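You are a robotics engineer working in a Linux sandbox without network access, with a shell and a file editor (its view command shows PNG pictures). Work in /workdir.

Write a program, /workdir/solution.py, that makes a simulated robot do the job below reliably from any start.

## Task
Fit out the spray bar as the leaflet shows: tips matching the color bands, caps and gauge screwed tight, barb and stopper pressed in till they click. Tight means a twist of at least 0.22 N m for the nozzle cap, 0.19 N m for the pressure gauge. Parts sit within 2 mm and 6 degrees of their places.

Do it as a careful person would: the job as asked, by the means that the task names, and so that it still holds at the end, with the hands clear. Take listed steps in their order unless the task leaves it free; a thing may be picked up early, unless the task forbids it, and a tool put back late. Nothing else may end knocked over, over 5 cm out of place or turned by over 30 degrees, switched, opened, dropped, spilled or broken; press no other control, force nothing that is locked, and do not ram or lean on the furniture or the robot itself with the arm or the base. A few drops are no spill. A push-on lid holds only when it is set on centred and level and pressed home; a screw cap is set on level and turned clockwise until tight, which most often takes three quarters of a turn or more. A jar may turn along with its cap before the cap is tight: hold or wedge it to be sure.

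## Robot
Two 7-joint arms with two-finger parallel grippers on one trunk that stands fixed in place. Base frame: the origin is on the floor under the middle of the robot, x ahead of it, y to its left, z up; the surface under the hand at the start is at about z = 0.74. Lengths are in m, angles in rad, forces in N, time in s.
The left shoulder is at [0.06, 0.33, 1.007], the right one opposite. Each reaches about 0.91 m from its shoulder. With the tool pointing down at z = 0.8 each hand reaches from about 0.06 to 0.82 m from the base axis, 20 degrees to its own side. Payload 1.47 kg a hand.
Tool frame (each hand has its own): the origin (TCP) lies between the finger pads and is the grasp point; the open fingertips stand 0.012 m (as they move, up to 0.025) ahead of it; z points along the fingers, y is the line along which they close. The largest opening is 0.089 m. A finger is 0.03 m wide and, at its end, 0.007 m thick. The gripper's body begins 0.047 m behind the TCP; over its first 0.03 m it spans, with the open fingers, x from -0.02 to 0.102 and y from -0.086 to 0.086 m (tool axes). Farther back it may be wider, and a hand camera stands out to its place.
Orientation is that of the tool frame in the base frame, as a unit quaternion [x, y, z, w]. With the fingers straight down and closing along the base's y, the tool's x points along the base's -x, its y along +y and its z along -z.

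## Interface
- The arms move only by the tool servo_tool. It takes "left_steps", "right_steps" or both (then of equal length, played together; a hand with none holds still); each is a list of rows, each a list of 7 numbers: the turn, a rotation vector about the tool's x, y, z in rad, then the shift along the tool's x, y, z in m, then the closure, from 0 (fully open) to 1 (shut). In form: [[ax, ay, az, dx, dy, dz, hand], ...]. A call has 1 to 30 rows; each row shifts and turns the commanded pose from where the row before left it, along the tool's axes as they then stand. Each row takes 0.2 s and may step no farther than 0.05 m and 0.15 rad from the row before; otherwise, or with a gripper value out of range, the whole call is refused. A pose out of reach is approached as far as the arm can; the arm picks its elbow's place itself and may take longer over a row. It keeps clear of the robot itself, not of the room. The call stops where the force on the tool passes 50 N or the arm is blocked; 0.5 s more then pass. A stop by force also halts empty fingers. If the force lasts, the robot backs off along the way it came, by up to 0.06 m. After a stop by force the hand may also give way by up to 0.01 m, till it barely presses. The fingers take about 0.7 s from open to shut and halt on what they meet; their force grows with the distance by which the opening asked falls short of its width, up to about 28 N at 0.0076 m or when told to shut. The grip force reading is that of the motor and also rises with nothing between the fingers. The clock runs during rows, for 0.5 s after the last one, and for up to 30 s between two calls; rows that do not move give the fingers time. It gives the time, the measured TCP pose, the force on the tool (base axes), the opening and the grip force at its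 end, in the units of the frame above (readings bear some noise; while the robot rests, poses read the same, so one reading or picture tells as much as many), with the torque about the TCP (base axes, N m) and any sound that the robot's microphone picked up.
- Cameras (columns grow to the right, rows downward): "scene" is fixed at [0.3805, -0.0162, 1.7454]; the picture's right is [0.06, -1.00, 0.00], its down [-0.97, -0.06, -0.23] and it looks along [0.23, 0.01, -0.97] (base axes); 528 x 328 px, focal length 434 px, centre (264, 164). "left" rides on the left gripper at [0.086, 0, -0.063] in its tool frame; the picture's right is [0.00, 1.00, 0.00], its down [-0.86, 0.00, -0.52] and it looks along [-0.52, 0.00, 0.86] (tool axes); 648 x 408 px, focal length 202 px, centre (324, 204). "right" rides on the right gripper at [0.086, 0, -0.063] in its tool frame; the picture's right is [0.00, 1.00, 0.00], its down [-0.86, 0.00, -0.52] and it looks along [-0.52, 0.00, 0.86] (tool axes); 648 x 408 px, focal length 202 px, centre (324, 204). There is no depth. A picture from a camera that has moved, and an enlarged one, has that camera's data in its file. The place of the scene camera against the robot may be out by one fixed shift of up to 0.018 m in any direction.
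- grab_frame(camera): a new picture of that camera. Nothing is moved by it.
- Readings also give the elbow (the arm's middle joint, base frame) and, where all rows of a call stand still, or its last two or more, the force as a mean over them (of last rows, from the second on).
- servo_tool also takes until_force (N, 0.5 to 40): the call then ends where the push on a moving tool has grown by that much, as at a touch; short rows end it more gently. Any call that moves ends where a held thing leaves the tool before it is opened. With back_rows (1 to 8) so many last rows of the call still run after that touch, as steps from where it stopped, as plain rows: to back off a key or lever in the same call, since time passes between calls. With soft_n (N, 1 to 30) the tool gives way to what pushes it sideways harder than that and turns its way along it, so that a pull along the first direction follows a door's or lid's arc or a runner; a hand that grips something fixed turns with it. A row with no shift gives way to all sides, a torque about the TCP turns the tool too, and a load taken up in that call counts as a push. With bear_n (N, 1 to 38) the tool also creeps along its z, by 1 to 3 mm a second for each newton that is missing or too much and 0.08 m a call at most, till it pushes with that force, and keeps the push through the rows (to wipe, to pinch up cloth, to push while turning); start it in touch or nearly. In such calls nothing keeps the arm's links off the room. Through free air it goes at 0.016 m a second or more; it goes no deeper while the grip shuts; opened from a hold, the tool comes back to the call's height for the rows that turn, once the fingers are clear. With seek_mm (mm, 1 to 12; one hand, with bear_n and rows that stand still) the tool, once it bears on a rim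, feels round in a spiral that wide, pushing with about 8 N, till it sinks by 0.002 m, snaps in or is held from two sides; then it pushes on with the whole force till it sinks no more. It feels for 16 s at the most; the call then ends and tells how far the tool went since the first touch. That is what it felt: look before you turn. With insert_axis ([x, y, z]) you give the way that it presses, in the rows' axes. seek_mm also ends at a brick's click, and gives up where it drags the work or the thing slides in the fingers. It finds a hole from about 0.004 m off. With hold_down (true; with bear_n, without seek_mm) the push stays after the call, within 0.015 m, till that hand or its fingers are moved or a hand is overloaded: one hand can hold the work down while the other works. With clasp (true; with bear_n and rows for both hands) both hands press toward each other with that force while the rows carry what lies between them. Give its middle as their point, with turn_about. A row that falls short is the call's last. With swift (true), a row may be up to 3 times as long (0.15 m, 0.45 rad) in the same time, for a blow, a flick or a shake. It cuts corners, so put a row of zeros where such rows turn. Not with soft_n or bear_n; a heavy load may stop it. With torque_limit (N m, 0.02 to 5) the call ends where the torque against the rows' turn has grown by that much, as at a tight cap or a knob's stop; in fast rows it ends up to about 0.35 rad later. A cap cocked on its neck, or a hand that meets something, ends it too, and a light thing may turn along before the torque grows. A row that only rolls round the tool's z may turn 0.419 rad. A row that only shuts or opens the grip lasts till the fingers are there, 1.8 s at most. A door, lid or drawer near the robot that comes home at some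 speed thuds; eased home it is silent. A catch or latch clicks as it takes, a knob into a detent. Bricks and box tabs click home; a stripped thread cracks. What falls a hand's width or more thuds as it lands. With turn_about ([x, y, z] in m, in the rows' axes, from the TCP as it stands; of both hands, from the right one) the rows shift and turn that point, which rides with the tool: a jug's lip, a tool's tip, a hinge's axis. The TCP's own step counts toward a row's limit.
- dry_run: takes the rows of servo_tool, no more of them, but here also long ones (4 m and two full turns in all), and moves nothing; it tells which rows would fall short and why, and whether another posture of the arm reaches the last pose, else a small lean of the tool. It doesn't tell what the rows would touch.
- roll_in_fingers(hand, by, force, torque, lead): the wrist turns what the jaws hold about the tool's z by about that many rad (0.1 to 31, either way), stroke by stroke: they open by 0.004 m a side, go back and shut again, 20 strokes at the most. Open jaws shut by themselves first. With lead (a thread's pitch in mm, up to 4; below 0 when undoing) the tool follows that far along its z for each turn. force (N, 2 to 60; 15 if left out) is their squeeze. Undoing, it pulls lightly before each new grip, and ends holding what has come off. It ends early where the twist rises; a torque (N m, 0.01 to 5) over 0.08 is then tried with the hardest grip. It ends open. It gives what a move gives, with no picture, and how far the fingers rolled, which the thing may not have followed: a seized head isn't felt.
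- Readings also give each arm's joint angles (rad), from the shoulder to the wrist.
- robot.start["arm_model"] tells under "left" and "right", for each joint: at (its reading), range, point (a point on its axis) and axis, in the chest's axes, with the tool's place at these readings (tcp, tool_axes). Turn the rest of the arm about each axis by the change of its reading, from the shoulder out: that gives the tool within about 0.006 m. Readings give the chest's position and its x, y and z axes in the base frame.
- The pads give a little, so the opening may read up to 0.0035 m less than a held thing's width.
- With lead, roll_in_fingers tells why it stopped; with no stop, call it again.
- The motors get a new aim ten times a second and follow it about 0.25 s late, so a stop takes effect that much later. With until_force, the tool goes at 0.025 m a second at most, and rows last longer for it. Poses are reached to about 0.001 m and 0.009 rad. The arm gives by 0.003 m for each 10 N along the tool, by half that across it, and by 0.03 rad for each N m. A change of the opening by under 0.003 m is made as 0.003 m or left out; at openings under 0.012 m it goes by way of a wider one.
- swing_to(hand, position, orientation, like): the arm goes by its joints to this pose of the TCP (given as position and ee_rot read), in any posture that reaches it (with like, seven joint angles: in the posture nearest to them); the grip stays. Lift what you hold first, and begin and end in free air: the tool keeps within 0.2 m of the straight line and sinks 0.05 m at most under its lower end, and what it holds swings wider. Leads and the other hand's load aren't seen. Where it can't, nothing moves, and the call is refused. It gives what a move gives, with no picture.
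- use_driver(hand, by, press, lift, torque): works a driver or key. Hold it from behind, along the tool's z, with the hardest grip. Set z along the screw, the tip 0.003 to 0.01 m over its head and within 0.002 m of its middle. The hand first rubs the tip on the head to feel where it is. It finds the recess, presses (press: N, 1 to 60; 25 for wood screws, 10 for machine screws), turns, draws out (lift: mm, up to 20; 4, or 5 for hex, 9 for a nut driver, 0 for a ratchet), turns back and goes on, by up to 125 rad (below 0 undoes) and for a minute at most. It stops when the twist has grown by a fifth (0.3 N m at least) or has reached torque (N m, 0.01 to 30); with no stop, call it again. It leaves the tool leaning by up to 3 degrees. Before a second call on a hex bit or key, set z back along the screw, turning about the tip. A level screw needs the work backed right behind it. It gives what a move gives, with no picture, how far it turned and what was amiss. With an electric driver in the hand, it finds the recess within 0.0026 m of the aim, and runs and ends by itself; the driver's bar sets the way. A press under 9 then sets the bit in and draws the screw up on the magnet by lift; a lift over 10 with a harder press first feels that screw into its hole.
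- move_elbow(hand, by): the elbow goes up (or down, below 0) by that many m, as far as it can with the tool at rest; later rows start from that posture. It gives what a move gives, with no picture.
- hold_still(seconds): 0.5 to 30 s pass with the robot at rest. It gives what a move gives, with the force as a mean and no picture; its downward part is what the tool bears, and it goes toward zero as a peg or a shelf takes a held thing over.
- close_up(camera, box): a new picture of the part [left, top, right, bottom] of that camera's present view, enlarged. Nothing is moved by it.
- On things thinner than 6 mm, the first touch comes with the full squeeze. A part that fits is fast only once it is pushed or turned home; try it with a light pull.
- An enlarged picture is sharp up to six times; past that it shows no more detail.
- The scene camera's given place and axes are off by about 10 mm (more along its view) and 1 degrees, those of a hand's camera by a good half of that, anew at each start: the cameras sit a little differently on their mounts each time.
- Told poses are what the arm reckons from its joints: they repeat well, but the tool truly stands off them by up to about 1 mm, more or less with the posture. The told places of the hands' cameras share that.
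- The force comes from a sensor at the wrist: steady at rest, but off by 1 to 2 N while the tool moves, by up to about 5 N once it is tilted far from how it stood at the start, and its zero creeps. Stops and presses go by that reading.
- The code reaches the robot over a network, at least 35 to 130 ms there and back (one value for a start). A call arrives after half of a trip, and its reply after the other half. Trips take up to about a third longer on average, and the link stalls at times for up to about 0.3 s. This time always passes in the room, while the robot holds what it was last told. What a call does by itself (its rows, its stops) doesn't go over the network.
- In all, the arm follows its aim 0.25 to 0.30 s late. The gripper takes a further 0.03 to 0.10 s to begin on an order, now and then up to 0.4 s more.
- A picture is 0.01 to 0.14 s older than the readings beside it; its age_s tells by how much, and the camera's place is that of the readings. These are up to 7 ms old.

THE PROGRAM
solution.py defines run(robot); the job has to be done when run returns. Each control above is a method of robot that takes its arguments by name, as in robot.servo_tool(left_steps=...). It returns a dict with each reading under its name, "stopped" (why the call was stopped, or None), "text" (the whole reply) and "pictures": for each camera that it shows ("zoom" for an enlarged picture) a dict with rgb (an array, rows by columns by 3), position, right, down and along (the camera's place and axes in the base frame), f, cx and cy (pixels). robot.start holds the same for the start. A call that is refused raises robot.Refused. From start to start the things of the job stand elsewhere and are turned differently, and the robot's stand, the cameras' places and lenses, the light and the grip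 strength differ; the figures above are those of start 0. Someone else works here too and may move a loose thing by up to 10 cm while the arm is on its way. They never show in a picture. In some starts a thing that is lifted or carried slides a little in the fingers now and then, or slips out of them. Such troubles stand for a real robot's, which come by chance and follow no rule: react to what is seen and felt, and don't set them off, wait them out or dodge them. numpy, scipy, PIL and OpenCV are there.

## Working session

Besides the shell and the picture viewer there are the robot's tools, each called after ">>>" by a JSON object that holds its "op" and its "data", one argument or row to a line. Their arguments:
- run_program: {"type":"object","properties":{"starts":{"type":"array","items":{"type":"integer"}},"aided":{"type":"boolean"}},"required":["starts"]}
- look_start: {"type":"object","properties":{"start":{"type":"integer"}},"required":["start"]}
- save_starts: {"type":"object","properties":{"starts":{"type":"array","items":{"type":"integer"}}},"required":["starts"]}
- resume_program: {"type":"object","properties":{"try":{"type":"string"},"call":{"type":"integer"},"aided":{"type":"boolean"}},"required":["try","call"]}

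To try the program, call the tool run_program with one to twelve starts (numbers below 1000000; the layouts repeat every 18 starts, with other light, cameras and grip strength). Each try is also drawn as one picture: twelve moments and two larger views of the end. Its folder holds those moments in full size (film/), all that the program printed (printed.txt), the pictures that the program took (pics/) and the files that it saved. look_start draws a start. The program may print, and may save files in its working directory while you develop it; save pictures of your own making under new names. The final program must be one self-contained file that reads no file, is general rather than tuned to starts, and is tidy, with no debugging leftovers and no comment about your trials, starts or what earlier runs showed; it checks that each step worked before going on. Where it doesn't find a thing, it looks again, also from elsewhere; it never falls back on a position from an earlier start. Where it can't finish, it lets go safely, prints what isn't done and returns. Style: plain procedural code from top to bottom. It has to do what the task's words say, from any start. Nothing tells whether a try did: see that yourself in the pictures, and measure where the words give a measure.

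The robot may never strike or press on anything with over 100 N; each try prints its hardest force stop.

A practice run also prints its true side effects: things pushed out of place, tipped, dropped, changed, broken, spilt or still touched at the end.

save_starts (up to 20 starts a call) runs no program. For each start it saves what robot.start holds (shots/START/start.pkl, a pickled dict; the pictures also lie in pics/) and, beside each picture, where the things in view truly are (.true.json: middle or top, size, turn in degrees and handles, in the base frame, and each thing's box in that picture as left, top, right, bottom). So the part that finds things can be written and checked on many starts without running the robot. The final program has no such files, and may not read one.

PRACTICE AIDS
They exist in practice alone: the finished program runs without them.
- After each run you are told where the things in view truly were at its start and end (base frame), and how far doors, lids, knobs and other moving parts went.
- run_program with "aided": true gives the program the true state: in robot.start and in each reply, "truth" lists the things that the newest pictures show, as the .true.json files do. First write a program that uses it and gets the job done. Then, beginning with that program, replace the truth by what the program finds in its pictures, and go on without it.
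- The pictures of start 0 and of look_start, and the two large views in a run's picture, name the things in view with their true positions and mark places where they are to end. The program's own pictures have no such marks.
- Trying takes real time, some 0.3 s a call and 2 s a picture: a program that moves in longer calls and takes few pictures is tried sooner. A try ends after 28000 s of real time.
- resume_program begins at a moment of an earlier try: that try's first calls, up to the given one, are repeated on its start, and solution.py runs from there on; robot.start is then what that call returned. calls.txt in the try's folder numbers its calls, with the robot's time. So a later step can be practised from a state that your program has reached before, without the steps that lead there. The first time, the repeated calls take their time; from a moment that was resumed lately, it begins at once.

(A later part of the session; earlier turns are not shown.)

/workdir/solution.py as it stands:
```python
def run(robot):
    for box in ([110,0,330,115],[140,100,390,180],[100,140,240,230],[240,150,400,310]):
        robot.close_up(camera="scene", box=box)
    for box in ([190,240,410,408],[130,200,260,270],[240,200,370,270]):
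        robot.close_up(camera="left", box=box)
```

View /workdir/v/sc1.png

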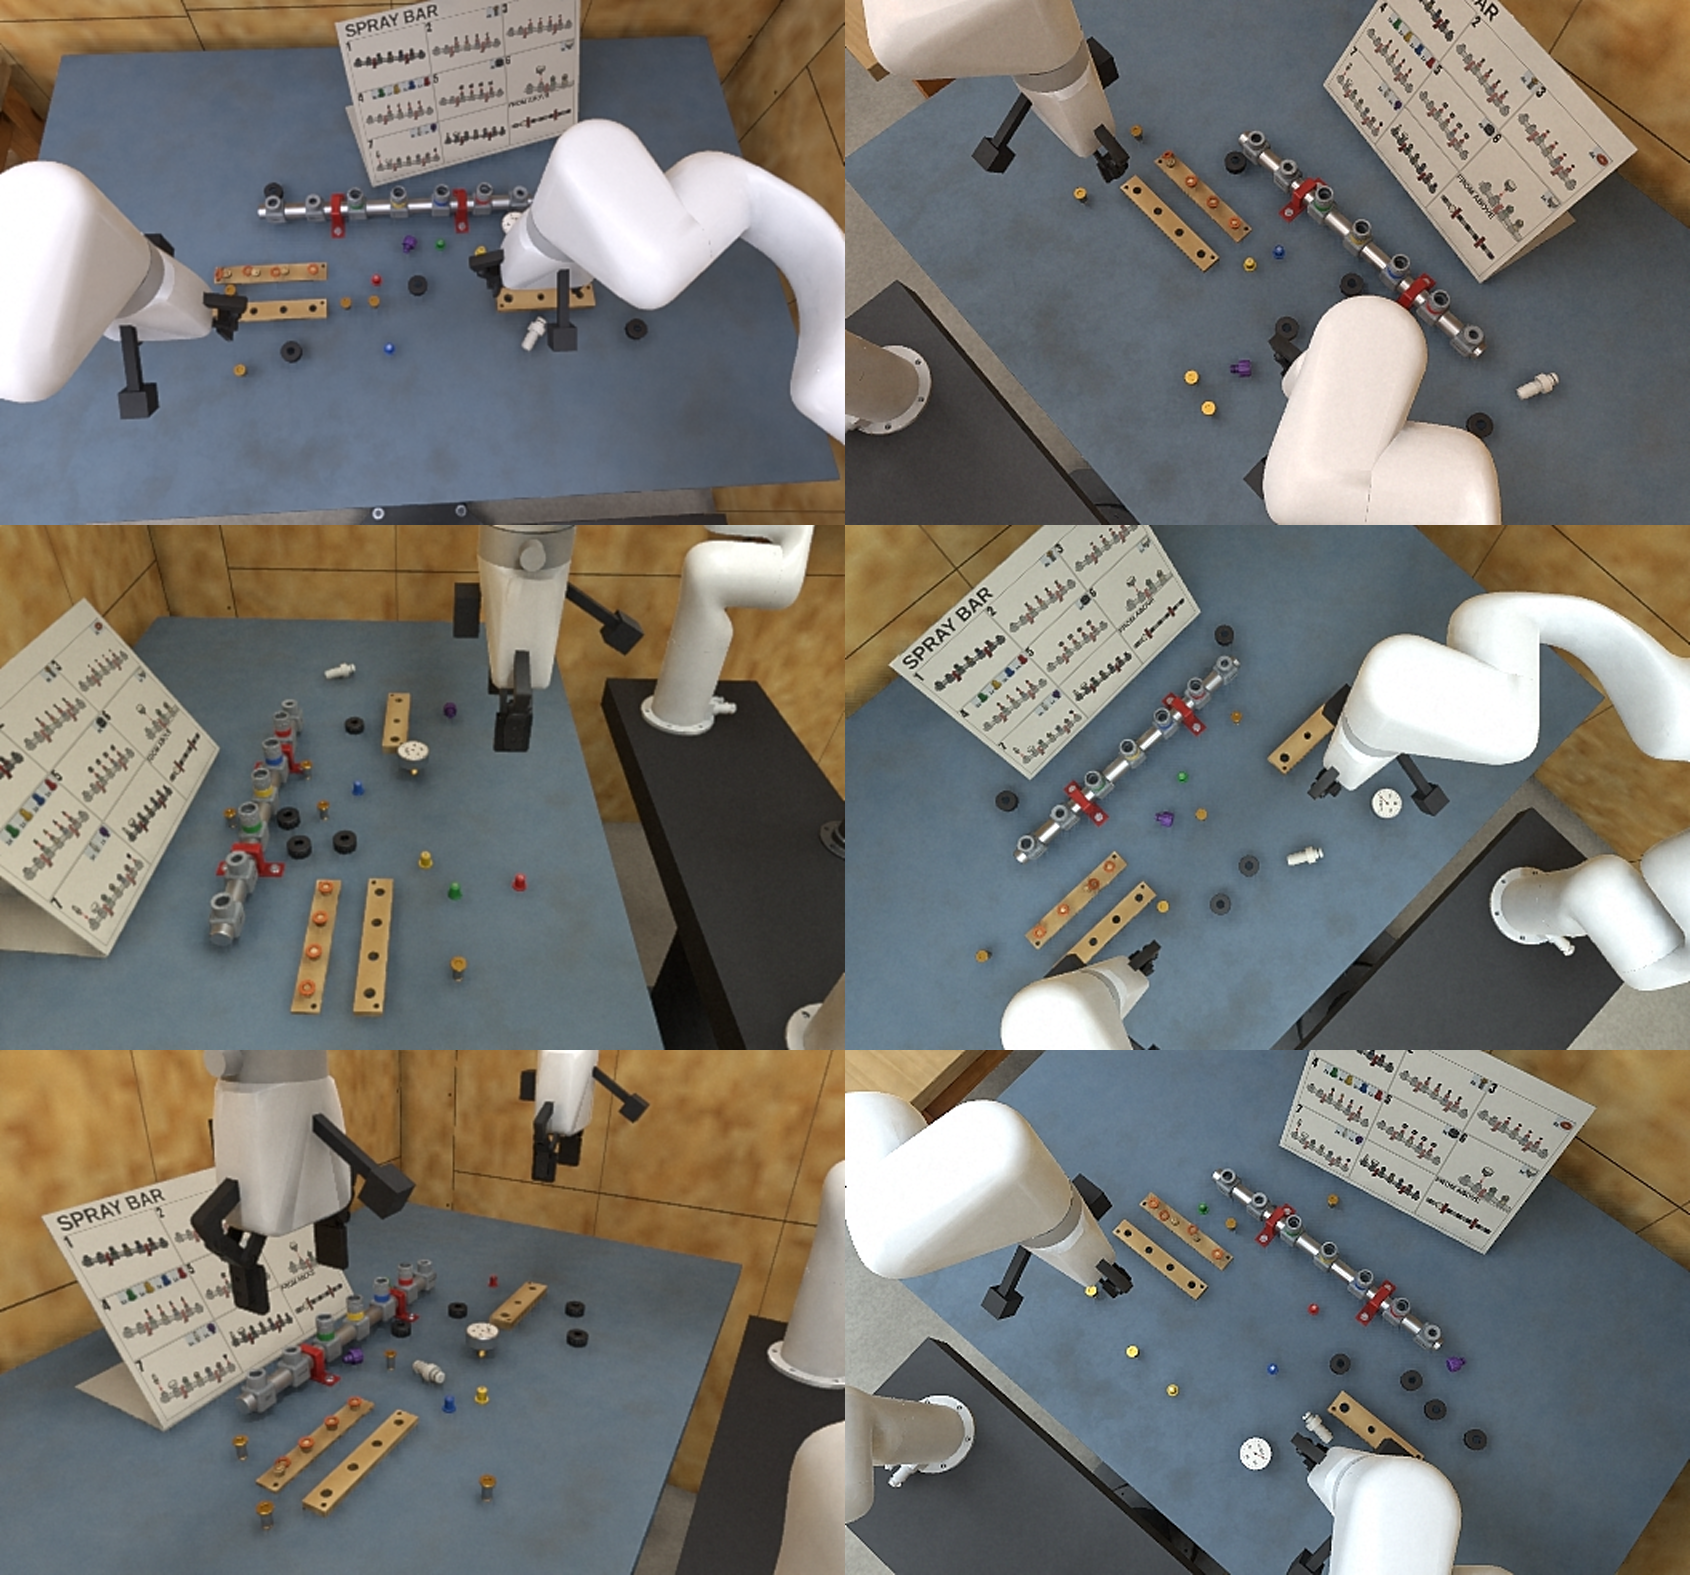

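View /workdir/v/sc2.png

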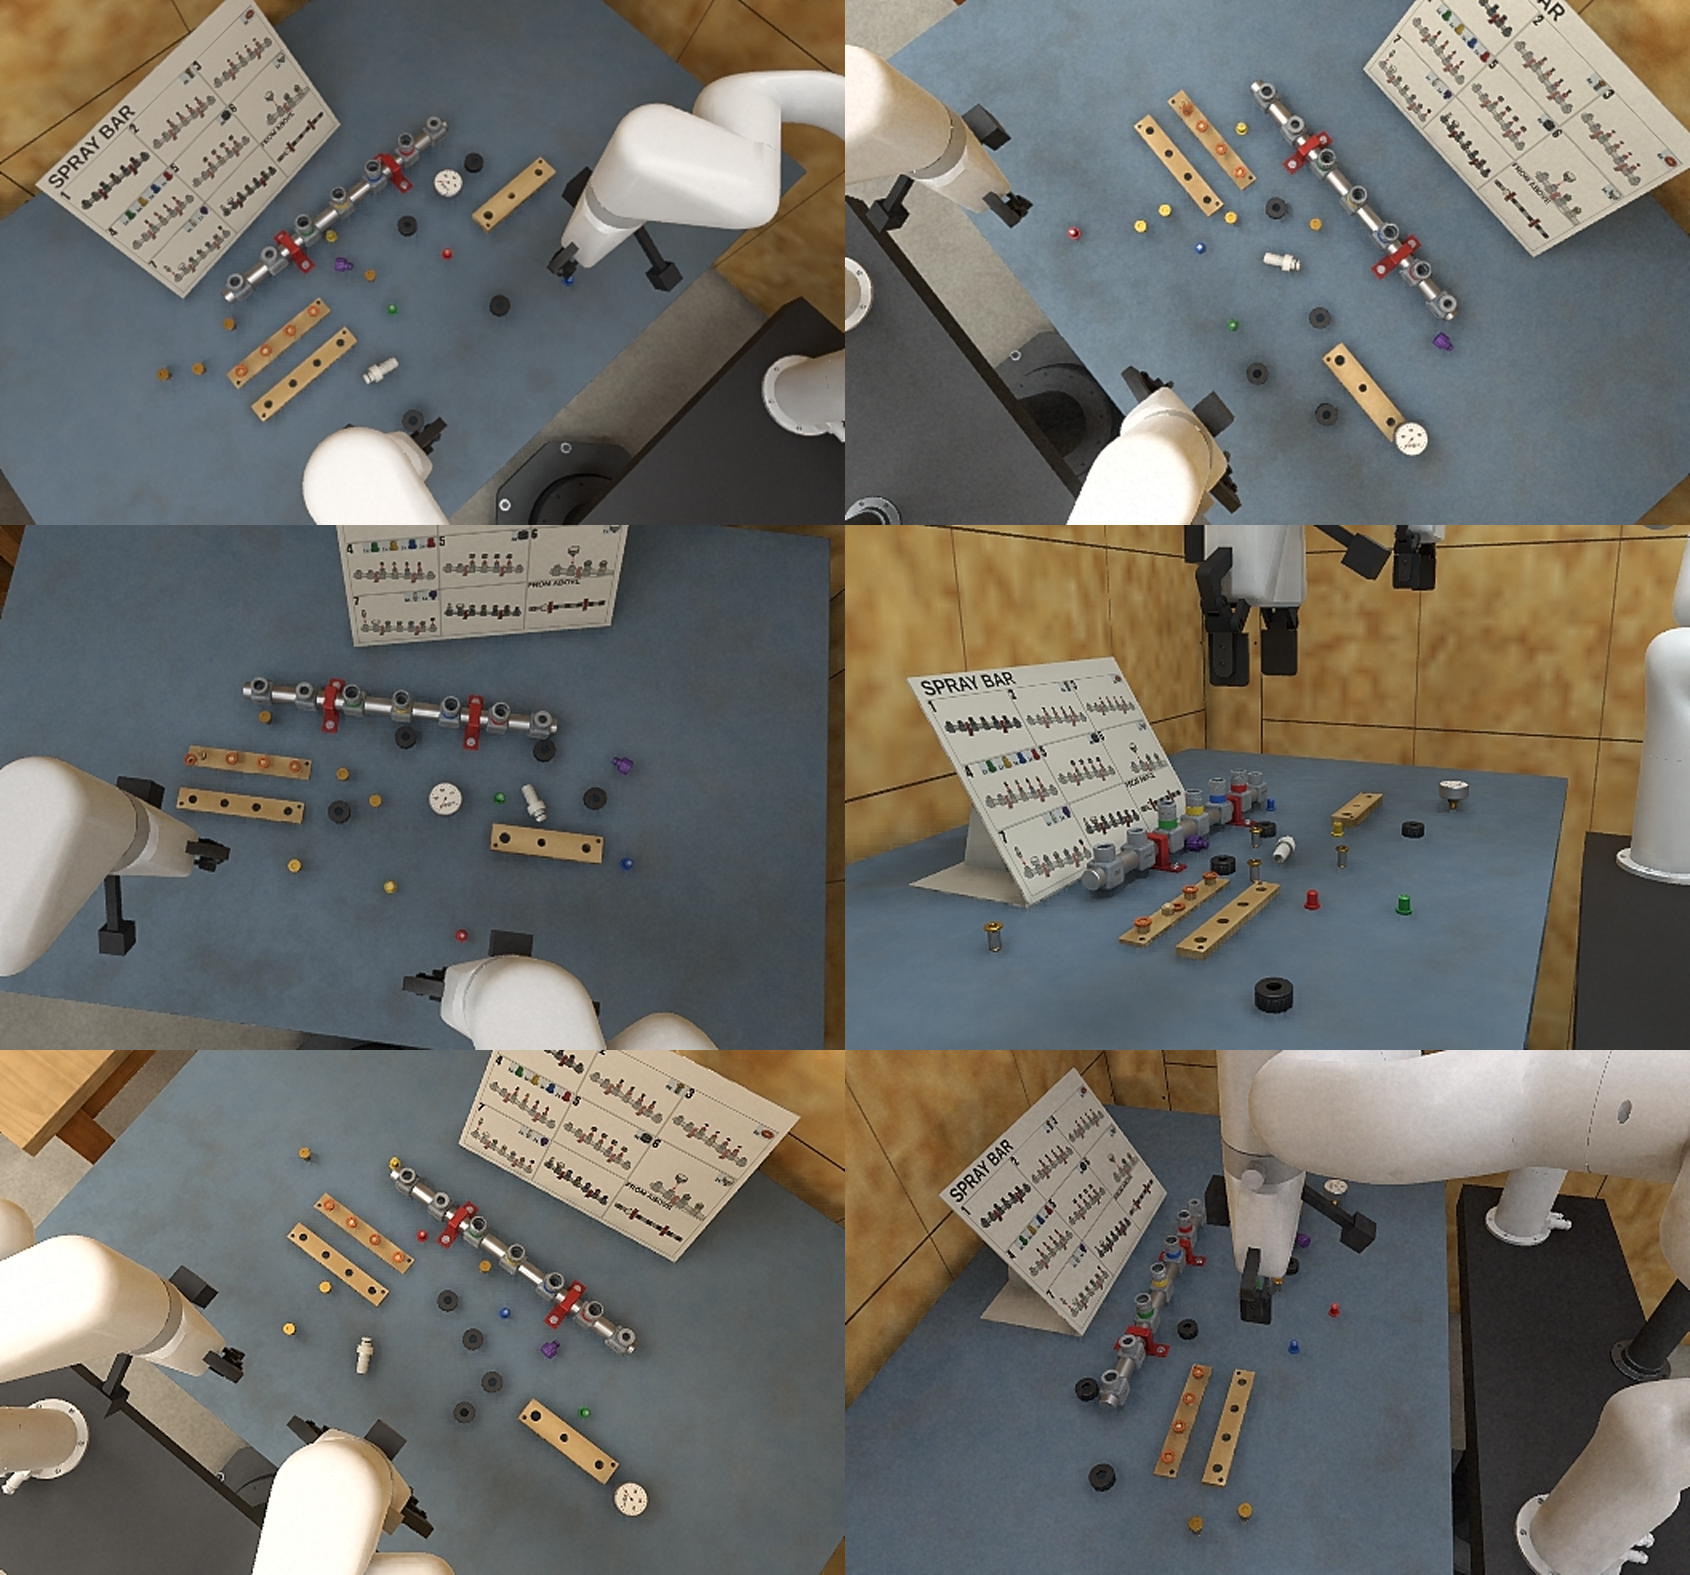

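```bash
cd /workdir; python3 -c "
import cv2,numpy as np,json,pickle
ims=[cv2.imread(f'runs/002_start0/pics/00{i}_zoom.png') for i in range(1,5)]
cv2.imwrite('v/a.png',cv2.resize(np.vstack([np.hstack(ims[:2]),np.hstack(ims[2:])]),None,fx=1.5,fy=1.5,interpolation=cv2.INTER_CUBIC))
for i in range(18):
    T={}
    for c in ('scene','left','right'):
        for t in json.load(open(f'shots/{i}/pics/000_{c}.true.json'))['things']:
            T[(t['name'],tuple(t['centre']))]=t
    s=pickle.load(open(f'shots/{i}/start.pkl','rb'))
    print(i,len(T),s['left_position'],s['right_position'],s['chest position'],[ (round(s['pictures'][c]['f']),s['pictures'][c]['rgb'].shape[:2]) for c in ('scene','left','right')])
    for k in sorted(T):
        t=T[k]
        if 'gasket' in k[0]: print('    ',k[0][:12],k[1],t['tilt'],t['foot_top_z'],end=';')
    print()
    print(set(k[0] for k in T)-{'tip gasket','tip strainer','nozzle cap','red spray tip','green spray tip','blue spray tip','yellow spray tip'}, [(k,T[k]['tilt']) for k in T if T[k]['tilt'] and 'gasket' not in k[0]])
"
```

```text
0 16 [0.4522, 0.2074, 1.0748] [0.4349, -0.1582, 1.0254] [0.0, -0.0001, 1.007] [(434, (328, 528)), (202, (408, 648)), (202, (408, 648))]
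     tip gasket (0.59, 0.17, 0.757) 0 [0.755, 0.759];     tip gasket (0.59, 0.22, 0.757) 0 [0.755, 0.759];     tip gasket (0.59, 0.27, 0.757) 0 [0.755, 0.759];     tip gasket (0.59, 0.32, 0.757) 0 [0.755, 0.759];
set() []
1 16 [0.4473, 0.1218, 1.0423] [0.3413, -0.1916, 1.1089] [-0.0002, 0.0002, 1.0069] [(342, (328, 528)), (202, (408, 648)), (202, (408, 648))]
     tip gasket (0.587, 0.145, 0.748) 0 [0.746, 0.75];     tip gasket (0.59, 0.12, 0.757) 0 [0.755, 0.759];     tip gasket (0.59, 0.22, 0.757) 0 [0.755, 0.759];     tip gasket (0.59, 0.27, 0.757) 0 [0.755, 0.759];
set() []
2 16 [0.4262, 0.1807, 1.065] [0.4368, -0.2338, 1.0238] [-0.0001, -0.0002, 1.007] [(372, (328, 528)), (202, (408, 648)), (202, (408, 648))]
     tip gasket (0.64, 0.07, 0.757) 0 [0.755, 0.759];     tip gasket (0.64, 0.12, 0.757) 0 [0.755, 0.759];     tip gasket (0.64, 0.17, 0.757) 0 [0.755, 0.759];     tip gasket (0.64, 0.22, 0.757) 0 [0.755, 0.759];
set() []
3 16 [0.3706, 0.1264, 1.1146] [0.4219, -0.1901, 1.037] [-0.0001, 0.0001, 1.0068] [(451, (328, 528)), (202, (408, 648)), (202, (408, 648))]
     tip gasket (0.59, 0.02, 0.757) 0 [0.755, 0.759];     tip gasket (0.59, 0.12, 0.757) 0 [0.755, 0.759];     tip gasket (0.591, -0.043, 0.753) 37 [0.744, 0.761];     tip gasket (0.595, 0.087, 0.748) 0 [0.746, 0.75];
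set() []
4 16 [0.4193, 0.1954, 1.028] [0.4212, -0.1917, 1.0343] [0.0001, -0.0001, 1.007] [(335, (328, 528)), (202, (408, 648)), (202, (408, 648))]
     tip gasket (0.64, 0.12, 0.757) 0 [0.755, 0.759];     tip gasket (0.64, 0.17, 0.757) 0 [0.755, 0.759];     tip gasket (0.64, 0.22, 0.757) 0 [0.755, 0.759];     tip gasket (0.64, 0.27, 0.757) 0 [0.755, 0.759];
set() []
5 16 [0.4325, 0.2575, 1.0339] [0.3804, -0.0928, 1.0662] [0.0001, 0.0002, 1.0073] [(372, (328, 528)), (202, (408, 648)), (202, (408, 648))]
     tip gasket (0.587, 0.153, 0.748) 0 [0.746, 0.75];     tip gasket (0.59, 0.12, 0.757) 0 [0.755, 0.759];     tip gasket (0.59, 0.27, 0.757) 0 [0.755, 0.759];     tip gasket (0.596, 0.235, 0.748) 0 [0.746, 0.75];
set() []
6 16 [0.387, 0.2533, 1.1014] [0.4394, -0.1444, 1.0535] [0.0002, 0.0001, 1.007] [(371, (328, 528)), (202, (408, 648)), (202, (408, 648))]
     tip gasket (0.589, 0.333, 0.753) 36 [0.744, 0.761];     tip gasket (0.59, 0.17, 0.757) 0 [0.755, 0.759];     tip gasket (0.591, 0.237, 0.748) 0 [0.746, 0.75];     tip gasket (0.595, 0.285, 0.748) 0 [0.746, 0.75];
set() []
7 16 [0.4547, 0.2496, 1.0641] [0.4368, -0.1507, 1.0469] [-0.0001, 0.0, 1.0068] [(446, (328, 528)), (202, (408, 648)), (202, (408, 648))]
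     tip gasket (0.59, 0.17, 0.757) 0 [0.755, 0.759];     tip gasket (0.59, 0.22, 0.757) 0 [0.755, 0.759];     tip gasket (0.59, 0.27, 0.757) 0 [0.755, 0.759];     tip gasket (0.596, 0.333, 0.753) 35 [0.744, 0.761];
set() []
8 16 [0.4351, 0.1592, 1.0592] [0.4135, -0.2082, 1.0961] [-0.0, 0.0002, 1.0071] [(407, (328, 528)), (202, (408, 648)), (202, (408, 648))]
     tip gasket (0.64, 0.12, 0.757) 0 [0.755, 0.759];     tip gasket (0.64, 0.17, 0.757) 0 [0.755, 0.759];     tip gasket (0.64, 0.22, 0.757) 0 [0.755, 0.759];     tip gasket (0.64, 0.27, 0.757) 0 [0.755, 0.759];
set() []
9 16 [0.4204, 0.1939, 1.0181] [0.413, -0.2088, 1.0875] [0.0001, -0.0002, 1.007] [(419, (328, 528)), (202, (408, 648)), (202, (408, 648))]
     tip gasket (0.588, 0.157, 0.753) 37 [0.744, 0.761];     tip gasket (0.59, 0.12, 0.757) 0 [0.755, 0.759];     tip gasket (0.59, 0.22, 0.757) 0 [0.755, 0.759];     tip gasket (0.59, 0.27, 0.757) 0 [0.755, 0.759];
set() []
10 16 [0.4825, 0.3263, 1.0476] [0.4356, -0.1565, 1.0375] [0.0001, -0.0001, 1.007] [(394, (328, 528)), (202, (408, 648)), (202, (408, 648))]
     tip gasket (0.59, 0.12, 0.757) 0 [0.755, 0.759];     tip gasket (0.59, 0.17, 0.757) 0 [0.755, 0.759];     tip gasket (0.59, 0.22, 0.757) 0 [0.755, 0.759];     tip gasket (0.598, 0.255, 0.748) 0 [0.746, 0.75];
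set() []
11 16 [0.4215, 0.1914, 1.088] [0.4137, -0.2077, 1.0664] [0.0, 0.0001, 1.0071] [(375, (328, 528)), (202, (408, 648)), (202, (408, 648))]
     tip gasket (0.586, 0.293, 0.748) 0 [0.746, 0.75];     tip gasket (0.59, 0.17, 0.757) 0 [0.755, 0.759];     tip gasket (0.59, 0.32, 0.757) 0 [0.755, 0.759];     tip gasket (0.598, 0.236, 0.748) 0 [0.746, 0.75];
set() []
12 16 [0.3953, 0.2414, 1.0728] [0.4406, -0.1412, 1.0234] [-0.0001, -0.0001, 1.0071] [(407, (328, 528)), (202, (408, 648)), (202, (408, 648))]
     tip gasket (0.69, 0.17, 0.757) 0 [0.755, 0.759];     tip gasket (0.69, 0.22, 0.757) 0 [0.755, 0.759];     tip gasket (0.69, 0.27, 0.757) 0 [0.755, 0.759];     tip gasket (0.69, 0.32, 0.757) 0 [0.755, 0.759];
set() []
13 16 [0.423, 0.1878, 1.0367] [0.4265, -0.1797, 1.0716] [-0.0001, 0.0001, 1.007] [(395, (328, 528)), (202, (408, 648)), (202, (408, 648))]
     tip gasket (0.689, 0.207, 0.753) 37 [0.744, 0.761];     tip gasket (0.69, 0.07, 0.757) 0 [0.755, 0.759];     tip gasket (0.69, 0.12, 0.757) 0 [0.755, 0.759];     tip gasket (0.69, 0.17, 0.757) 0 [0.755, 0.759];
set() []
14 16 [0.4639, 0.2233, 1.0667] [0.3668, -0.1372, 1.1187] [0.0001, -0.0, 1.0071] [(445, (328, 528)), (202, (408, 648)), (202, (408, 648))]
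     tip gasket (0.632, 0.337, 0.748) 0 [0.746, 0.75];     tip gasket (0.64, 0.17, 0.757) 0 [0.755, 0.759];     tip gasket (0.64, 0.22, 0.757) 0 [0.755, 0.759];     tip gasket (0.64, 0.27, 0.757) 0 [0.755, 0.759];
set() []
15 16 [0.4305, 0.1695, 1.034] [0.3953, -0.2414, 1.1159] [0.0, 0.0, 1.0069] [(447, (328, 528)), (202, (408, 648)), (202, (408, 648))]
     tip gasket (0.588, 0.053, 0.748) 0 [0.746, 0.75];     tip gasket (0.59, -0.03, 0.757) 0 [0.755, 0.759];     tip gasket (0.59, 0.02, 0.757) 0 [0.755, 0.759];     tip gasket (0.59, 0.12, 0.757) 0 [0.755, 0.759];
set() []
16 16 [0.3711, 0.1248, 1.0822] [0.3744, -0.1176, 1.0977] [-0.0002, 0.0001, 1.0068] [(401, (328, 528)), (202, (408, 648)), (202, (408, 648))]
     tip gasket (0.64, 0.07, 0.757) 0 [0.755, 0.759];     tip gasket (0.64, 0.12, 0.757) 0 [0.755, 0.759];     tip gasket (0.64, 0.17, 0.757) 0 [0.755, 0.759];     tip gasket (0.64, 0.22, 0.757) 0 [0.755, 0.759];
set() []
17 16 [0.4674, 0.2421, 1.0435] [0.4283, -0.1758, 1.0485] [-0.0001, -0.0, 1.0071] [(360, (328, 528)), (202, (408, 648)), (202, (408, 648))]
     tip gasket (0.59, 0.17, 0.757) 0 [0.755, 0.759];     tip gasket (0.59, 0.22, 0.757) 0 [0.755, 0.759];     tip gasket (0.59, 0.27, 0.757) 0 [0.755, 0.759];     tip gasket (0.59, 0.32, 0.757) 0 [0.755, 0.759];
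set() []
```

View /workdir/v/a.png

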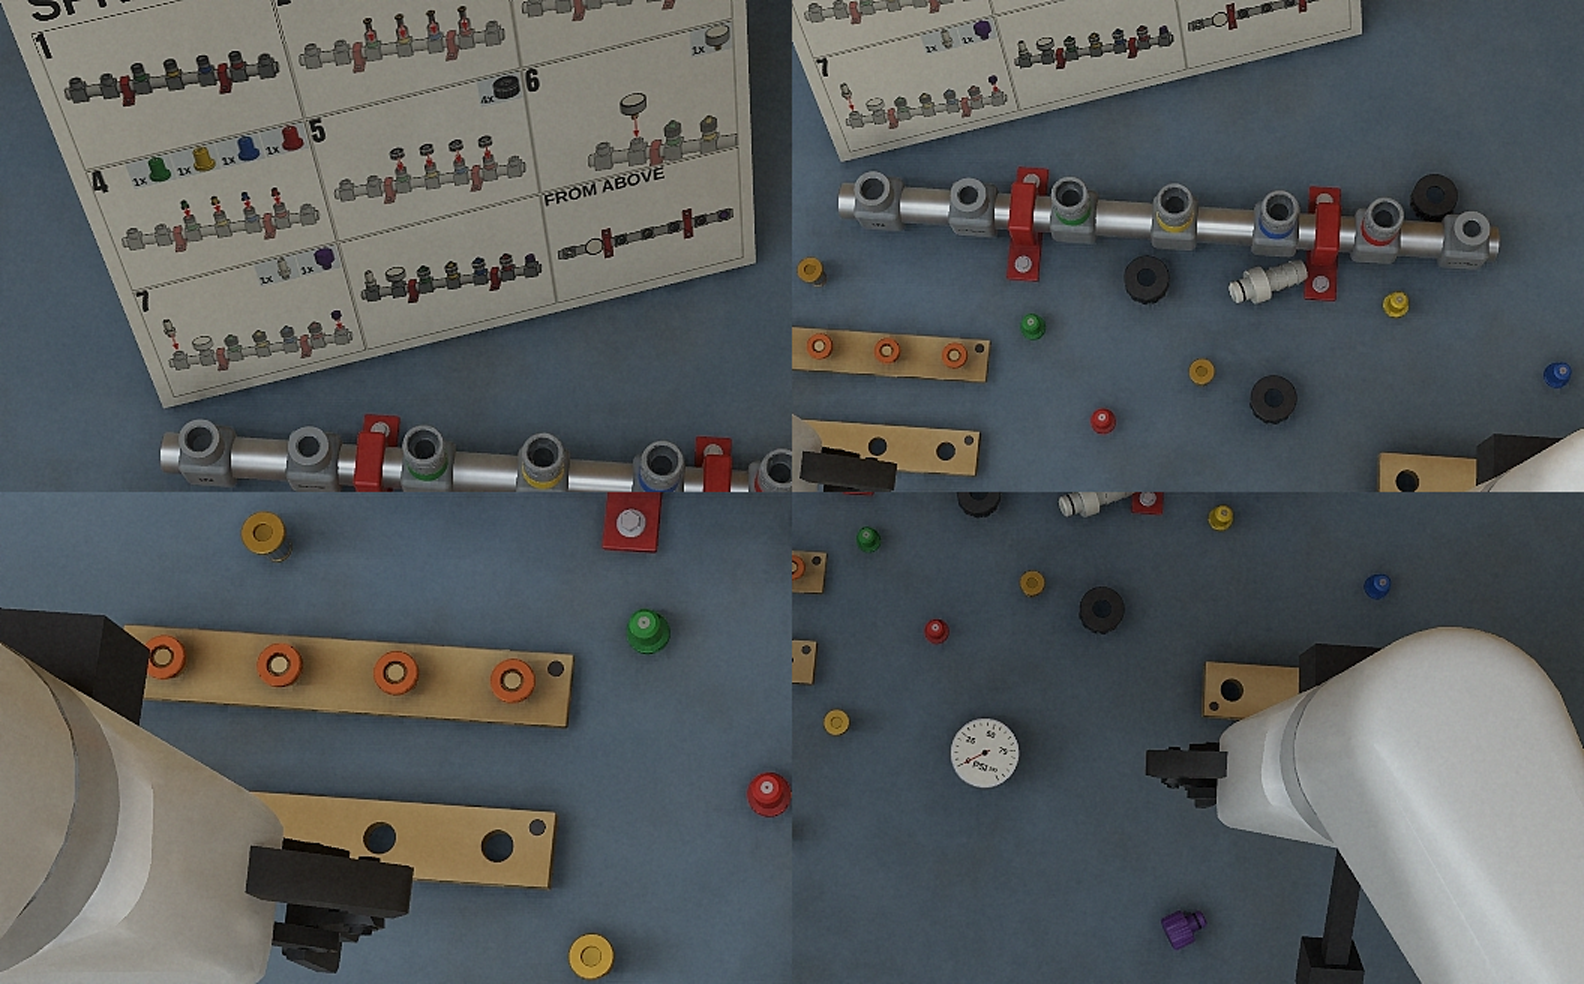

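View /workdir/runs/002_start0/film.png

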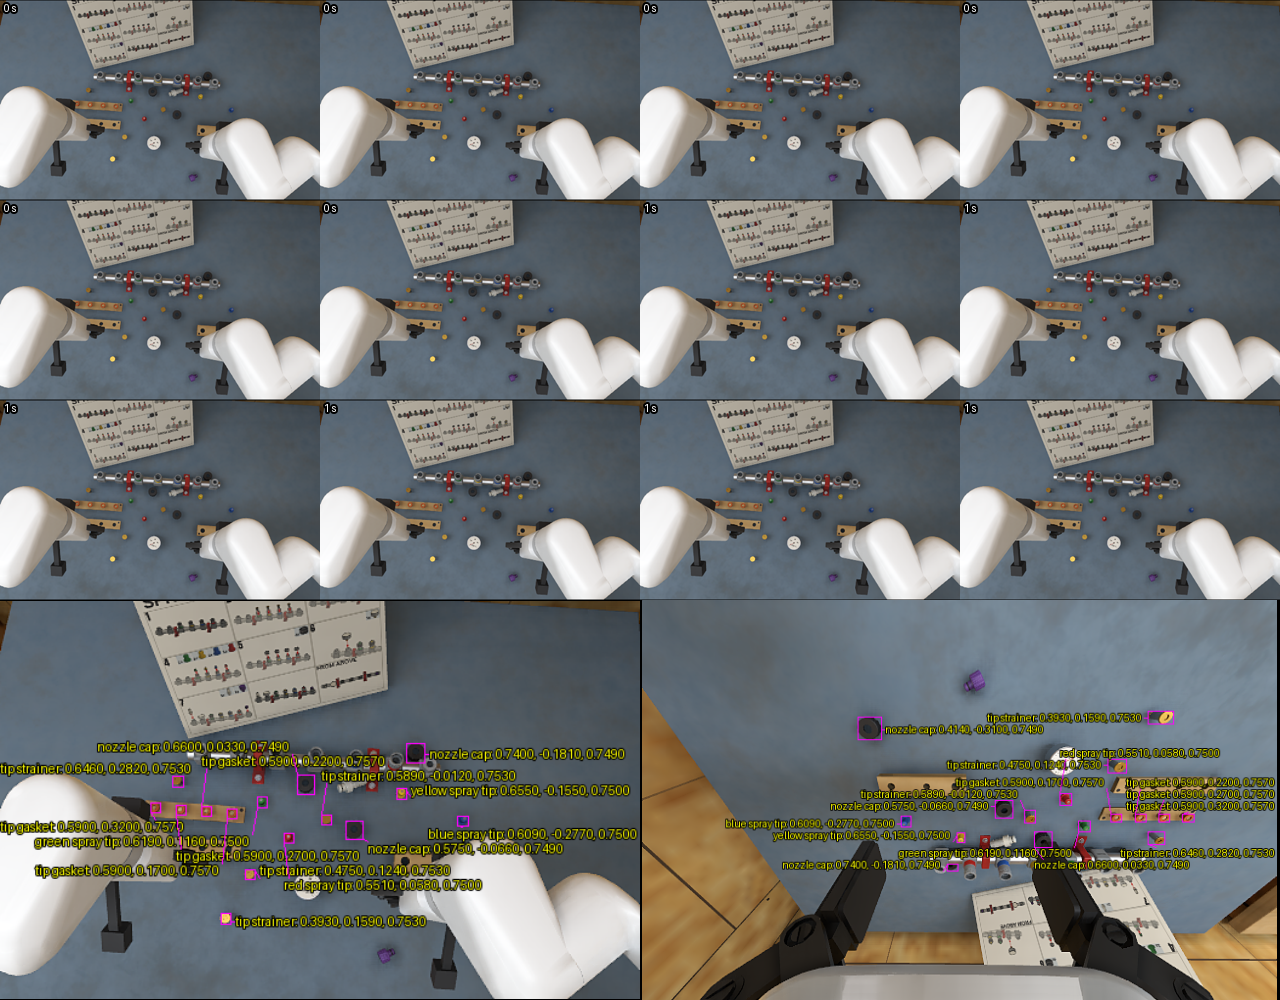

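```bash
cd /workdir; cat runs/002_start0/printed.txt; ls -la runs/002_start0/film; python3 -c "
import pickle,numpy as np
for i in range(18):
    s=pickle.load(open(f'shots/{i}/start.pkl','rb'))
    p=s['pictures']['scene']
    print(i,p['position'],p['along'],s['left_ee_rot'],s['right_ee_rot'],s['left_joint angles'],s['right_joint angles'])
"
```

```text
total 3032
drwxr-xr-x 2 agent agent   4096 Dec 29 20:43 .
drwxr-xr-x 4 agent agent   4096 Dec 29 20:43 ..
-rw-r--r-- 1 agent agent 255453 Jan  1  1970 00_0s.png
-rw-r--r-- 1 agent agent 255453 Jan  1  1970 01_0s.png
-rw-r--r-- 1 agent agent 255453 Jan  1  1970 02_0s.png
-rw-r--r-- 1 agent agent 255453 Jan  1  1970 03_0s.png
-rw-r--r-- 1 agent agent 255453 Jan  1  1970 04_0s.png
-rw-r--r-- 1 agent agent 255453 Jan  1  1970 05_0s.png
-rw-r--r-- 1 agent agent 255291 Jan  1  1970 06_1s.png
-rw-r--r-- 1 agent agent 255291 Jan  1  1970 07_1s.png
-rw-r--r-- 1 agent agent 255291 Jan  1  1970 08_1s.png
-rw-r--r-- 1 agent agent 255291 Jan  1  1970 09_1s.png
-rw-r--r-- 1 agent agent 255291 Jan  1  1970 10_1s.png
-rw-r--r-- 1 agent agent 255291 Jan  1  1970 11_1s.png
0 [ 0.3805 -0.0162  1.7454] [ 0.2346  0.0143 -0.972 ] [0.0, 1.0, 0.001, 0.0] [-0.003, 1.0, -0.003, 0.002] [1.138, -0.316, -0.705, 1.969, -0.208, 1.422, -2.655] [1.45, -0.374, -0.878, 2.098, -0.304, 1.302, -2.457]
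1 [ 0.3531 -0.2994  1.7387] [ 0.1508  0.2731 -0.9501] [-0.001, 1.0, 0.0, 0.001] [0.0, 1.0, 0.0, 0.0] [0.913, -0.147, -0.391, 1.972, -0.059, 1.304, -2.597] [1.096, -0.62, -0.429, 2.124, -0.244, 1.592, -2.407]
2 [0.2076 0.6219 1.3815] [ 0.3274 -0.7352 -0.5936] [0.0, 1.0, 0.0, 0.0] [0.001, 1.0, -0.001, -0.001] [0.681, -0.293, -0.251, 2.051, -0.073, 1.377, -2.688] [1.639, -0.778, -1.028, 2.136, -0.646, 1.499, -2.311]
3 [-0.1075  0.2824  1.3643] [ 0.7132 -0.4815 -0.5094] [0.0, 1.0, 0.0, 0.0] [-0.001, 1.0, 0.0, 0.0] [1.054, -0.379, -0.37, 1.963, -0.134, 1.534, -2.429] [1.414, -0.511, -0.845, 2.138, -0.382, 1.374, -2.428]
4 [ 0.3106 -0.0643  1.7978] [ 0.2387  0.0314 -0.9706] [0.0, 1.0, 0.0, 0.0] [-0.001, 1.0, 0.0, 0.001] [0.672, -0.333, -0.272, 2.189, -0.093, 1.278, -2.7] [1.41, -0.517, -0.845, 2.149, -0.387, 1.368, -2.426]
5 [0.4044 0.2094 1.7531] [ 0.2391 -0.1658 -0.9567] [0.001, 1.0, 0.0, 0.0] [0.0, 1.0, 0.001, 0.0] [1.25, -0.557, -0.841, 2.166, -0.412, 1.386, -2.573] [0.796, -0.278, -0.136, 2.04, -0.037, 1.375, -2.47]
6 [0.1906 0.0073 1.7259] [ 0.3648 -0.0242 -0.9308] [0.0, 1.0, 0.0, 0.0] [-0.001, 1.0, 0.0, 0.0] [0.599, -0.496, -0.271, 2.101, -0.127, 1.52, -2.777] [1.456, -0.319, -0.864, 1.991, -0.246, 1.367, -2.475]
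7 [ 0.3148 -0.1721  1.7653] [ 0.2554  0.2691 -0.9286] [0.0, 1.0, 0.0, 0.0] [-0.001, 1.0, 0.0, 0.0] [1.183, -0.405, -0.808, 2.021, -0.291, 1.415, -2.677] [1.454, -0.347, -0.866, 2.025, -0.267, 1.356, -2.466]
8 [0.5121 0.6746 1.4022] [ 0.0218 -0.7708 -0.6367] [-0.001, 1.0, 0.0, 0.0] [0.001, 1.0, 0.0, 0.001] [0.696, -0.236, -0.239, 2.018, -0.056, 1.354, -2.663] [1.393, -0.553, -0.777, 2.002, -0.379, 1.555, -2.438]
9 [0.3546 0.0236 1.8505] [ 0.1469 -0.1455 -0.9784] [0.001, 1.0, 0.0, 0.001] [0.0, 1.0, 0.0, 0.001] [0.672, -0.326, -0.272, 2.211, -0.091, 1.246, -2.7] [1.388, -0.564, -0.78, 2.032, -0.386, 1.534, -2.435]
10 [0.1584 0.6638 1.2578] [ 0.4535 -0.763  -0.4605] [0.0, 1.0, 0.0, 0.0] [0.0, 1.0, 0.0, 0.001] [1.246, -0.438, -1.028, 1.998, -0.379, 1.395, -2.806] [1.45, -0.37, -0.871, 2.061, -0.29, 1.333, -2.459]
11 [ 0.396  -0.103   1.7454] [ 0.1725  0.1418 -0.9748] [-0.001, 1.0, -0.001, 0.0] [-0.001, 1.0, -0.001, 0.001] [0.667, -0.318, -0.25, 2.007, -0.077, 1.443, -2.702] [1.389, -0.572, -0.798, 2.093, -0.403, 1.48, -2.426]
12 [0.3621 0.2046 1.8111] [ 0.2387 -0.2048 -0.9492] [-0.001, 1.0, 0.0, 0.0] [0.0, 1.0, 0.0, 0.0] [0.62, -0.469, -0.281, 2.166, -0.126, 1.431, -2.754] [1.454, -0.298, -0.885, 2.065, -0.239, 1.279, -2.478]
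13 [ 0.5574 -0.1428  1.7726] [ 0.0687  0.0843 -0.9941] [0.0, 1.0, 0.0, 0.0] [0.0, 1.0, 0.0, 0.0] [0.679, -0.314, -0.265, 2.149, -0.084, 1.299, -2.693] [1.45, -0.471, -0.84, 2.018, -0.347, 1.459, -2.433]
14 [ 0.4088 -0.0728  1.8214] [ 0.2205  0.0275 -0.975 ] [-0.001, 1.0, 0.001, 0.0] [0.0, 1.0, 0.0, 0.0] [1.171, -0.311, -0.782, 1.97, -0.222, 1.4, -2.688] [1.044, -0.41, -0.368, 1.976, -0.145, 1.552, -2.435]
15 [0.1781 0.6936 1.0766] [ 0.3835 -0.892  -0.2395] [0.0, 1.0, 0.0, 0.0] [0.001, 1.0, 0.0, 0.0] [0.689, -0.262, -0.25, 2.112, -0.066, 1.285, -2.674] [1.351, -0.663, -0.723, 2.005, -0.421, 1.658, -2.436]
16 [ 0.4552 -0.1561  1.7923] [ 0.1412  0.1068 -0.9842] [0.0, 1.0, 0.0, 0.0] [0.003, 1.0, 0.003, 0.0] [1.117, -0.4, -0.428, 2.065, -0.162, 1.447, -2.402] [0.953, -0.349, -0.291, 2.0, -0.094, 1.473, -2.449]
17 [0.3782 0.6852 1.4818] [ 0.1387 -0.6681 -0.731 ] [0.0, 1.0, 0.0, 0.0] [0.001, 1.0, 0.0, 0.001] [1.257, -0.367, -0.892, 2.035, -0.29, 1.351, -2.679] [1.464, -0.468, -0.869, 2.073, -0.358, 1.393, -2.424]
```

```bash
mkdir -p /workdir/dev; cd /workdir; cat > dev/xlib.py <<'E'
import numpy as np, cv2, pickle, time
from scipy.spatial.transform import Rotation as Rot
S={}
CAMP=np.array([0.086,0,-0.063])
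def init(robot):
    S['robot']=robot; S['r']=robot.start; S['grip']={'left':0.,'right':0.}; S['log']=[]
def pose(h):
    r=S['r']; return np.array(r[h+'_position']), Rot.from_quat(r[h+'_ee_rot']).as_matrix()
def down(yaw=0,pitch=0,roll=0):
    return Rot.from_euler('z',yaw,degrees=True).as_matrix()@np.diag([-1.,1,-1])@Rot.from_euler('yx',[pitch,roll],degrees=True).as_matrix()
def call(name,**k):
    t=time.time()
    r=getattr(S['robot'],name)(**k)
    if 'left_position' in r: S['r']=r
    return r
def rows_to(p0,R0,p,R,g,step=0.04,turn=0.14):
    rv=Rot.from_matrix(R0.T@R).as_rotvec()
    n=max(1,int(np.ceil(np.linalg.norm(p-p0)/step)),int(np.ceil(np.linalg.norm(rv)/turn)))
    out=[]
    for i in range(n):
        Ri=R0@Rot.from_rotvec(rv*i/n).as_matrix()
        out.append([*map(float,rv/n),*map(float,Ri.T@(p-p0)/n),float(g)])
    return out
def goto(h,p,R=None,g=None,step=0.04,**k):
    p0,R0=pose(h); p=np.array(p,float)
    if R is None: R=R0
    if g is not None: S['grip'][h]=g
    rows=rows_to(p0,R0,p,R,S['grip'][h],step)
    for i in range(0,len(rows),30):
        r=call('servo_tool',**{h+'_steps':rows[i:i+30]},**k)
        if r['stopped']: break
    p1,R1=pose(h)
    print('goto',h,p.round(4),'err',((p1-p)*1000).round(1),np.degrees(Rot.from_matrix(R.T@R1).as_rotvec()).round(2),r['stopped'],'t',r['clock'],'F',r[h+'_wrist_force'],'w',r[h+'_gripper_width'],list(r.get('pictures',{})))
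    return r
def camnom(h):
    p,R=pose(h)
    return dict(position=p+R@CAMP,right=R@[0,1,0],down=R@[-0.8563,0,-0.5164],along=R@[-0.5164,0,0.8563],f=202.,cx=324.,cy=204.)
def proj(c,P):
    d=np.array(P)-c['position']; z=d@c['along']
    return np.array([c['cx']+c['f']*(d@c['right'])/z,c['cy']+c['f']*(d@c['down'])/z])
def zoom(h,P,k=6,tag=''):
    u,v=proj(camnom(h),P); w,hh=324/k,204/k
    u=min(max(u,w),648-w); v=min(max(v,hh),408-hh)
    r=call('close_up',camera=h,box=[int(round(x)) for x in (u-w,v-hh,u+w,v+hh)])
    S['log'].append((tag,h,pose(h),r['pictures']['zoom'],r.get('truth')))
    return r
def save(): pickle.dump(S['log'],open('log.pkl','wb'))
E
cat > dev/e1.py <<'E'
def run(robot):
    init(robot)
    r=goto('right',[0.35,-0.4,1.05],down())
    print(r['text']); print(r.keys())
    for name,P in (('strainer',[0.475,0.124,0.753]),('gasket',[0.59,0.17,0.755]),('tip',[0.551,0.058,0.75]),('cap',[0.575,-0.066,0.75]),('gauge',[0.46,0.03,0.76])):
        P=np.array(P)
        goto('left',[P[0]-0.06,P[1],0.87],down(0,-30))
        t=time.time(); r=zoom('left',P,4,name); print('zoom time',time.time()-t)
    print(r['text'])
    for y in (0.22,0.14,0.07,0.0):
        goto('left',[0.62,y,0.88],down(0,-20))
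        zoom('left',[0.71,y,0.78],3,'bar')
    save()
E
cat dev/xlib.py dev/e1.py > solution.py
```

```text
(no output)
```

>>> {"op": "run_program", "data": {
  "starts": [0]
}}

```text
start 0: the program ran to its end; ended at 17 s after 19 calls; force stops 0; side effects: none; picture: runs/003_start0/film.png
truly, at the start (base frame, m): tip strainer middle [0.646, 0.282, 0.753], turned 162.0 degrees; tip gasket middle [0.59, 0.32, 0.757], turned -90.0 degrees; green spray tip middle [0.619, 0.116, 0.75], turned -31.0 degrees; tip strainer middle [0.475, 0.124, 0.753], turned 178.0 degrees; tip gasket middle [0.59, 0.27, 0.757], turned -90.0 degrees; yellow spray tip middle [0.655, -0.155, 0.75], turned -9.0 degrees; tip strainer middle [0.589, -0.012, 0.753], turned 110.0 degrees; tip gasket middle [0.59, 0.22, 0.757], turned -90.0 degrees; blue spray tip middle [0.609, -0.277, 0.75], turned -86.0 degrees; tip strainer middle [0.393, 0.159, 0.753], turned 21.0 degrees; tip gasket middle [0.59, 0.17, 0.757], turned -90.0 degrees; red spray tip middle [0.551, 0.058, 0.75], turned 166.0 degrees; nozzle cap middle [0.575, -0.066, 0.749], turned -137.0 degrees; nozzle cap middle [0.66, 0.033, 0.749], turned -124.0 degrees; nozzle cap middle [0.74, -0.181, 0.749], turned -105.0 degrees; nozzle cap middle [0.414, -0.31, 0.749], turned 156.0 degrees
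truly, at the end (base frame, m): tip strainer middle [0.646, 0.282, 0.753], turned 162.0 degrees; tip gasket middle [0.59, 0.32, 0.757], turned -90.0 degrees; green spray tip middle [0.619, 0.116, 0.75], turned -31.0 degrees; tip strainer middle [0.475, 0.124, 0.753], turned 178.0 degrees; tip gasket middle [0.59, 0.27, 0.757], turned -90.0 degrees; yellow spray tip middle [0.655, -0.155, 0.75], turned -9.0 degrees; tip strainer middle [0.589, -0.012, 0.753], turned 110.0 degrees; tip gasket middle [0.59, 0.22, 0.757], turned -90.0 degrees; blue spray tip middle [0.609, -0.277, 0.75], turned -86.0 degrees; tip strainer middle [0.393, 0.159, 0.753], turned 21.0 degrees; tip gasket middle [0.59, 0.17, 0.757], turned -90.0 degrees; red spray tip middle [0.551, 0.058, 0.75], turned 166.0 degrees; nozzle cap middle [0.575, -0.066, 0.749], turned -137.0 degrees; nozzle cap middle [0.66, 0.033, 0.749], turned -124.0 degrees; nozzle cap middle [0.74, -0.181, 0.749], turned -105.0 degrees; nozzle cap middle [0.414, -0.31, 0.749], turned 156.0 degrees
 0.11 -0.11] None t 2.2 F [0.2, 0.4, 0.0] w 0.0888 []
clock: 2.2
left_position: [0.4523, 0.2073, 1.0748]
left_ee_rot: [0.001, 1.0, 0.001, 0.0]
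left_wrist_force: [-0.2, 0.0, 0.4]
left_wrist_torque: [0.0, -0.03, 0.0]
left_gripper_width: 0.0888
left_grasp_force: 0.1
left_joint angles: [1.138, -0.316, -0.705, 1.969, -0.208, 1.422, -2.655]
left_elbow: [0.0691, 0.3929, 1.2978]
right_position: [0.3502, -0.4005, 1.0502]
right_ee_rot: [-0.001, 1.0, -0.002, -0.001]
right_wrist_force: [0.2, 0.4, 0.0]
right_wrist_torque: [-0.06, 0.02, 0.0]
right_gripper_width: 0.0888
right_grasp_force: 0.0
right_joint angles: [0.979, -1.009, -0.738, 2.3, -0.613, 1.684, -2.693]
right_elbow: [-0.0371, -0.5381, 1.196]
right joints allow a turn about the tool's z of: [6.283, -1.222]
chest position: [0.0, -0.0001, 1.007]
chest axes: [[1.0, -0.0001, 0.0], [0.0001, 1.0, 0.0], [0.0, 0.0, 1.0]]
dict_keys(['stopped', 'text', 'clock', 'left_position', 'left_ee_rot', 'left_wrist_force', 'left_wrist_torque', 'left_gripper_width', 'left_grasp_force', 'left_joint angles', 'left_elbow', 'right_position', 'right_ee_rot', 'right_wrist_force', 'right_wrist_torque', 'right_gripper_width', 'right_grasp_force', 'right_joint angles', 'right_elbow', "right joints allow a turn about the tool's z of", 'chest position', 'chest axes', 'pictures'])
goto left [0.415 0.124 0.87 ] err [-0.2 -0.1  0.1] [-0.14 -0.13 -0.08] None t 4.0 F [0.0, -0.5, 0.5] w 0.0888 []
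zoom time 0.5421545505523682
goto left [0.53 0.17 0.87] err [ 0.6  0.1 -0.4] [-0.14  0.09 -0.08] None t 5.6 F [0.1, -0.7, 0.5] w 0.0888 []
zoom time 0.7264740467071533
goto left [0.491 0.058 0.87 ] err [-1.3  0.   0.4] [ 0.03 -0.02  0.11] None t 6.9 F [0.0, 0.3, 0.1] w 0.0888 []
zoom time 0.5321519374847412
goto left [ 0.515 -0.066  0.87 ] err [0.5 0.  0.2] [-0.08  0.09  0.14] None t 8.5 F [-0.5, 0.1, 0.5] w 0.0888 []
zoom time 0.5171241760253906
goto left [0.4  0.03 0.87] err [-0.7  0.4 -0.8] [ 0.25 -0.27  0.05] None t 10.0 F [-0.4, 0.1, 0.2] w 0.0888 []
zoom time 0.5303051471710205
4.00 times; it has an f, cx and cy of its own
goto left [0.62 0.22 0.88] err [ 0.6 -0.2 -0.4] [ 0.23  0.3  -0.04] None t 12.4 F [0.0, -0.2, 0.6] w 0.0888 []
goto left [0.62 0.14 0.88] err [-0.8  0.6 -0.4] [-0.02 -0.15 -0.11] None t 13.7 F [-0.5, -0.2, 0.2] w 0.0888 []
goto left [0.62 0.07 0.88] err [1.4 0.5 0.6] [-0.04 -0.28 -0.23] None t 14.9 F [0.0, 0.3, 0.3] w 0.0888 []
goto left [0.62 0.   0.88] err [-0.4 -0.5 -1.5] [0.04 0.3  0.23] None t 16.8 F [0.0, 0.0, 0.1] w 0.0888 []
```

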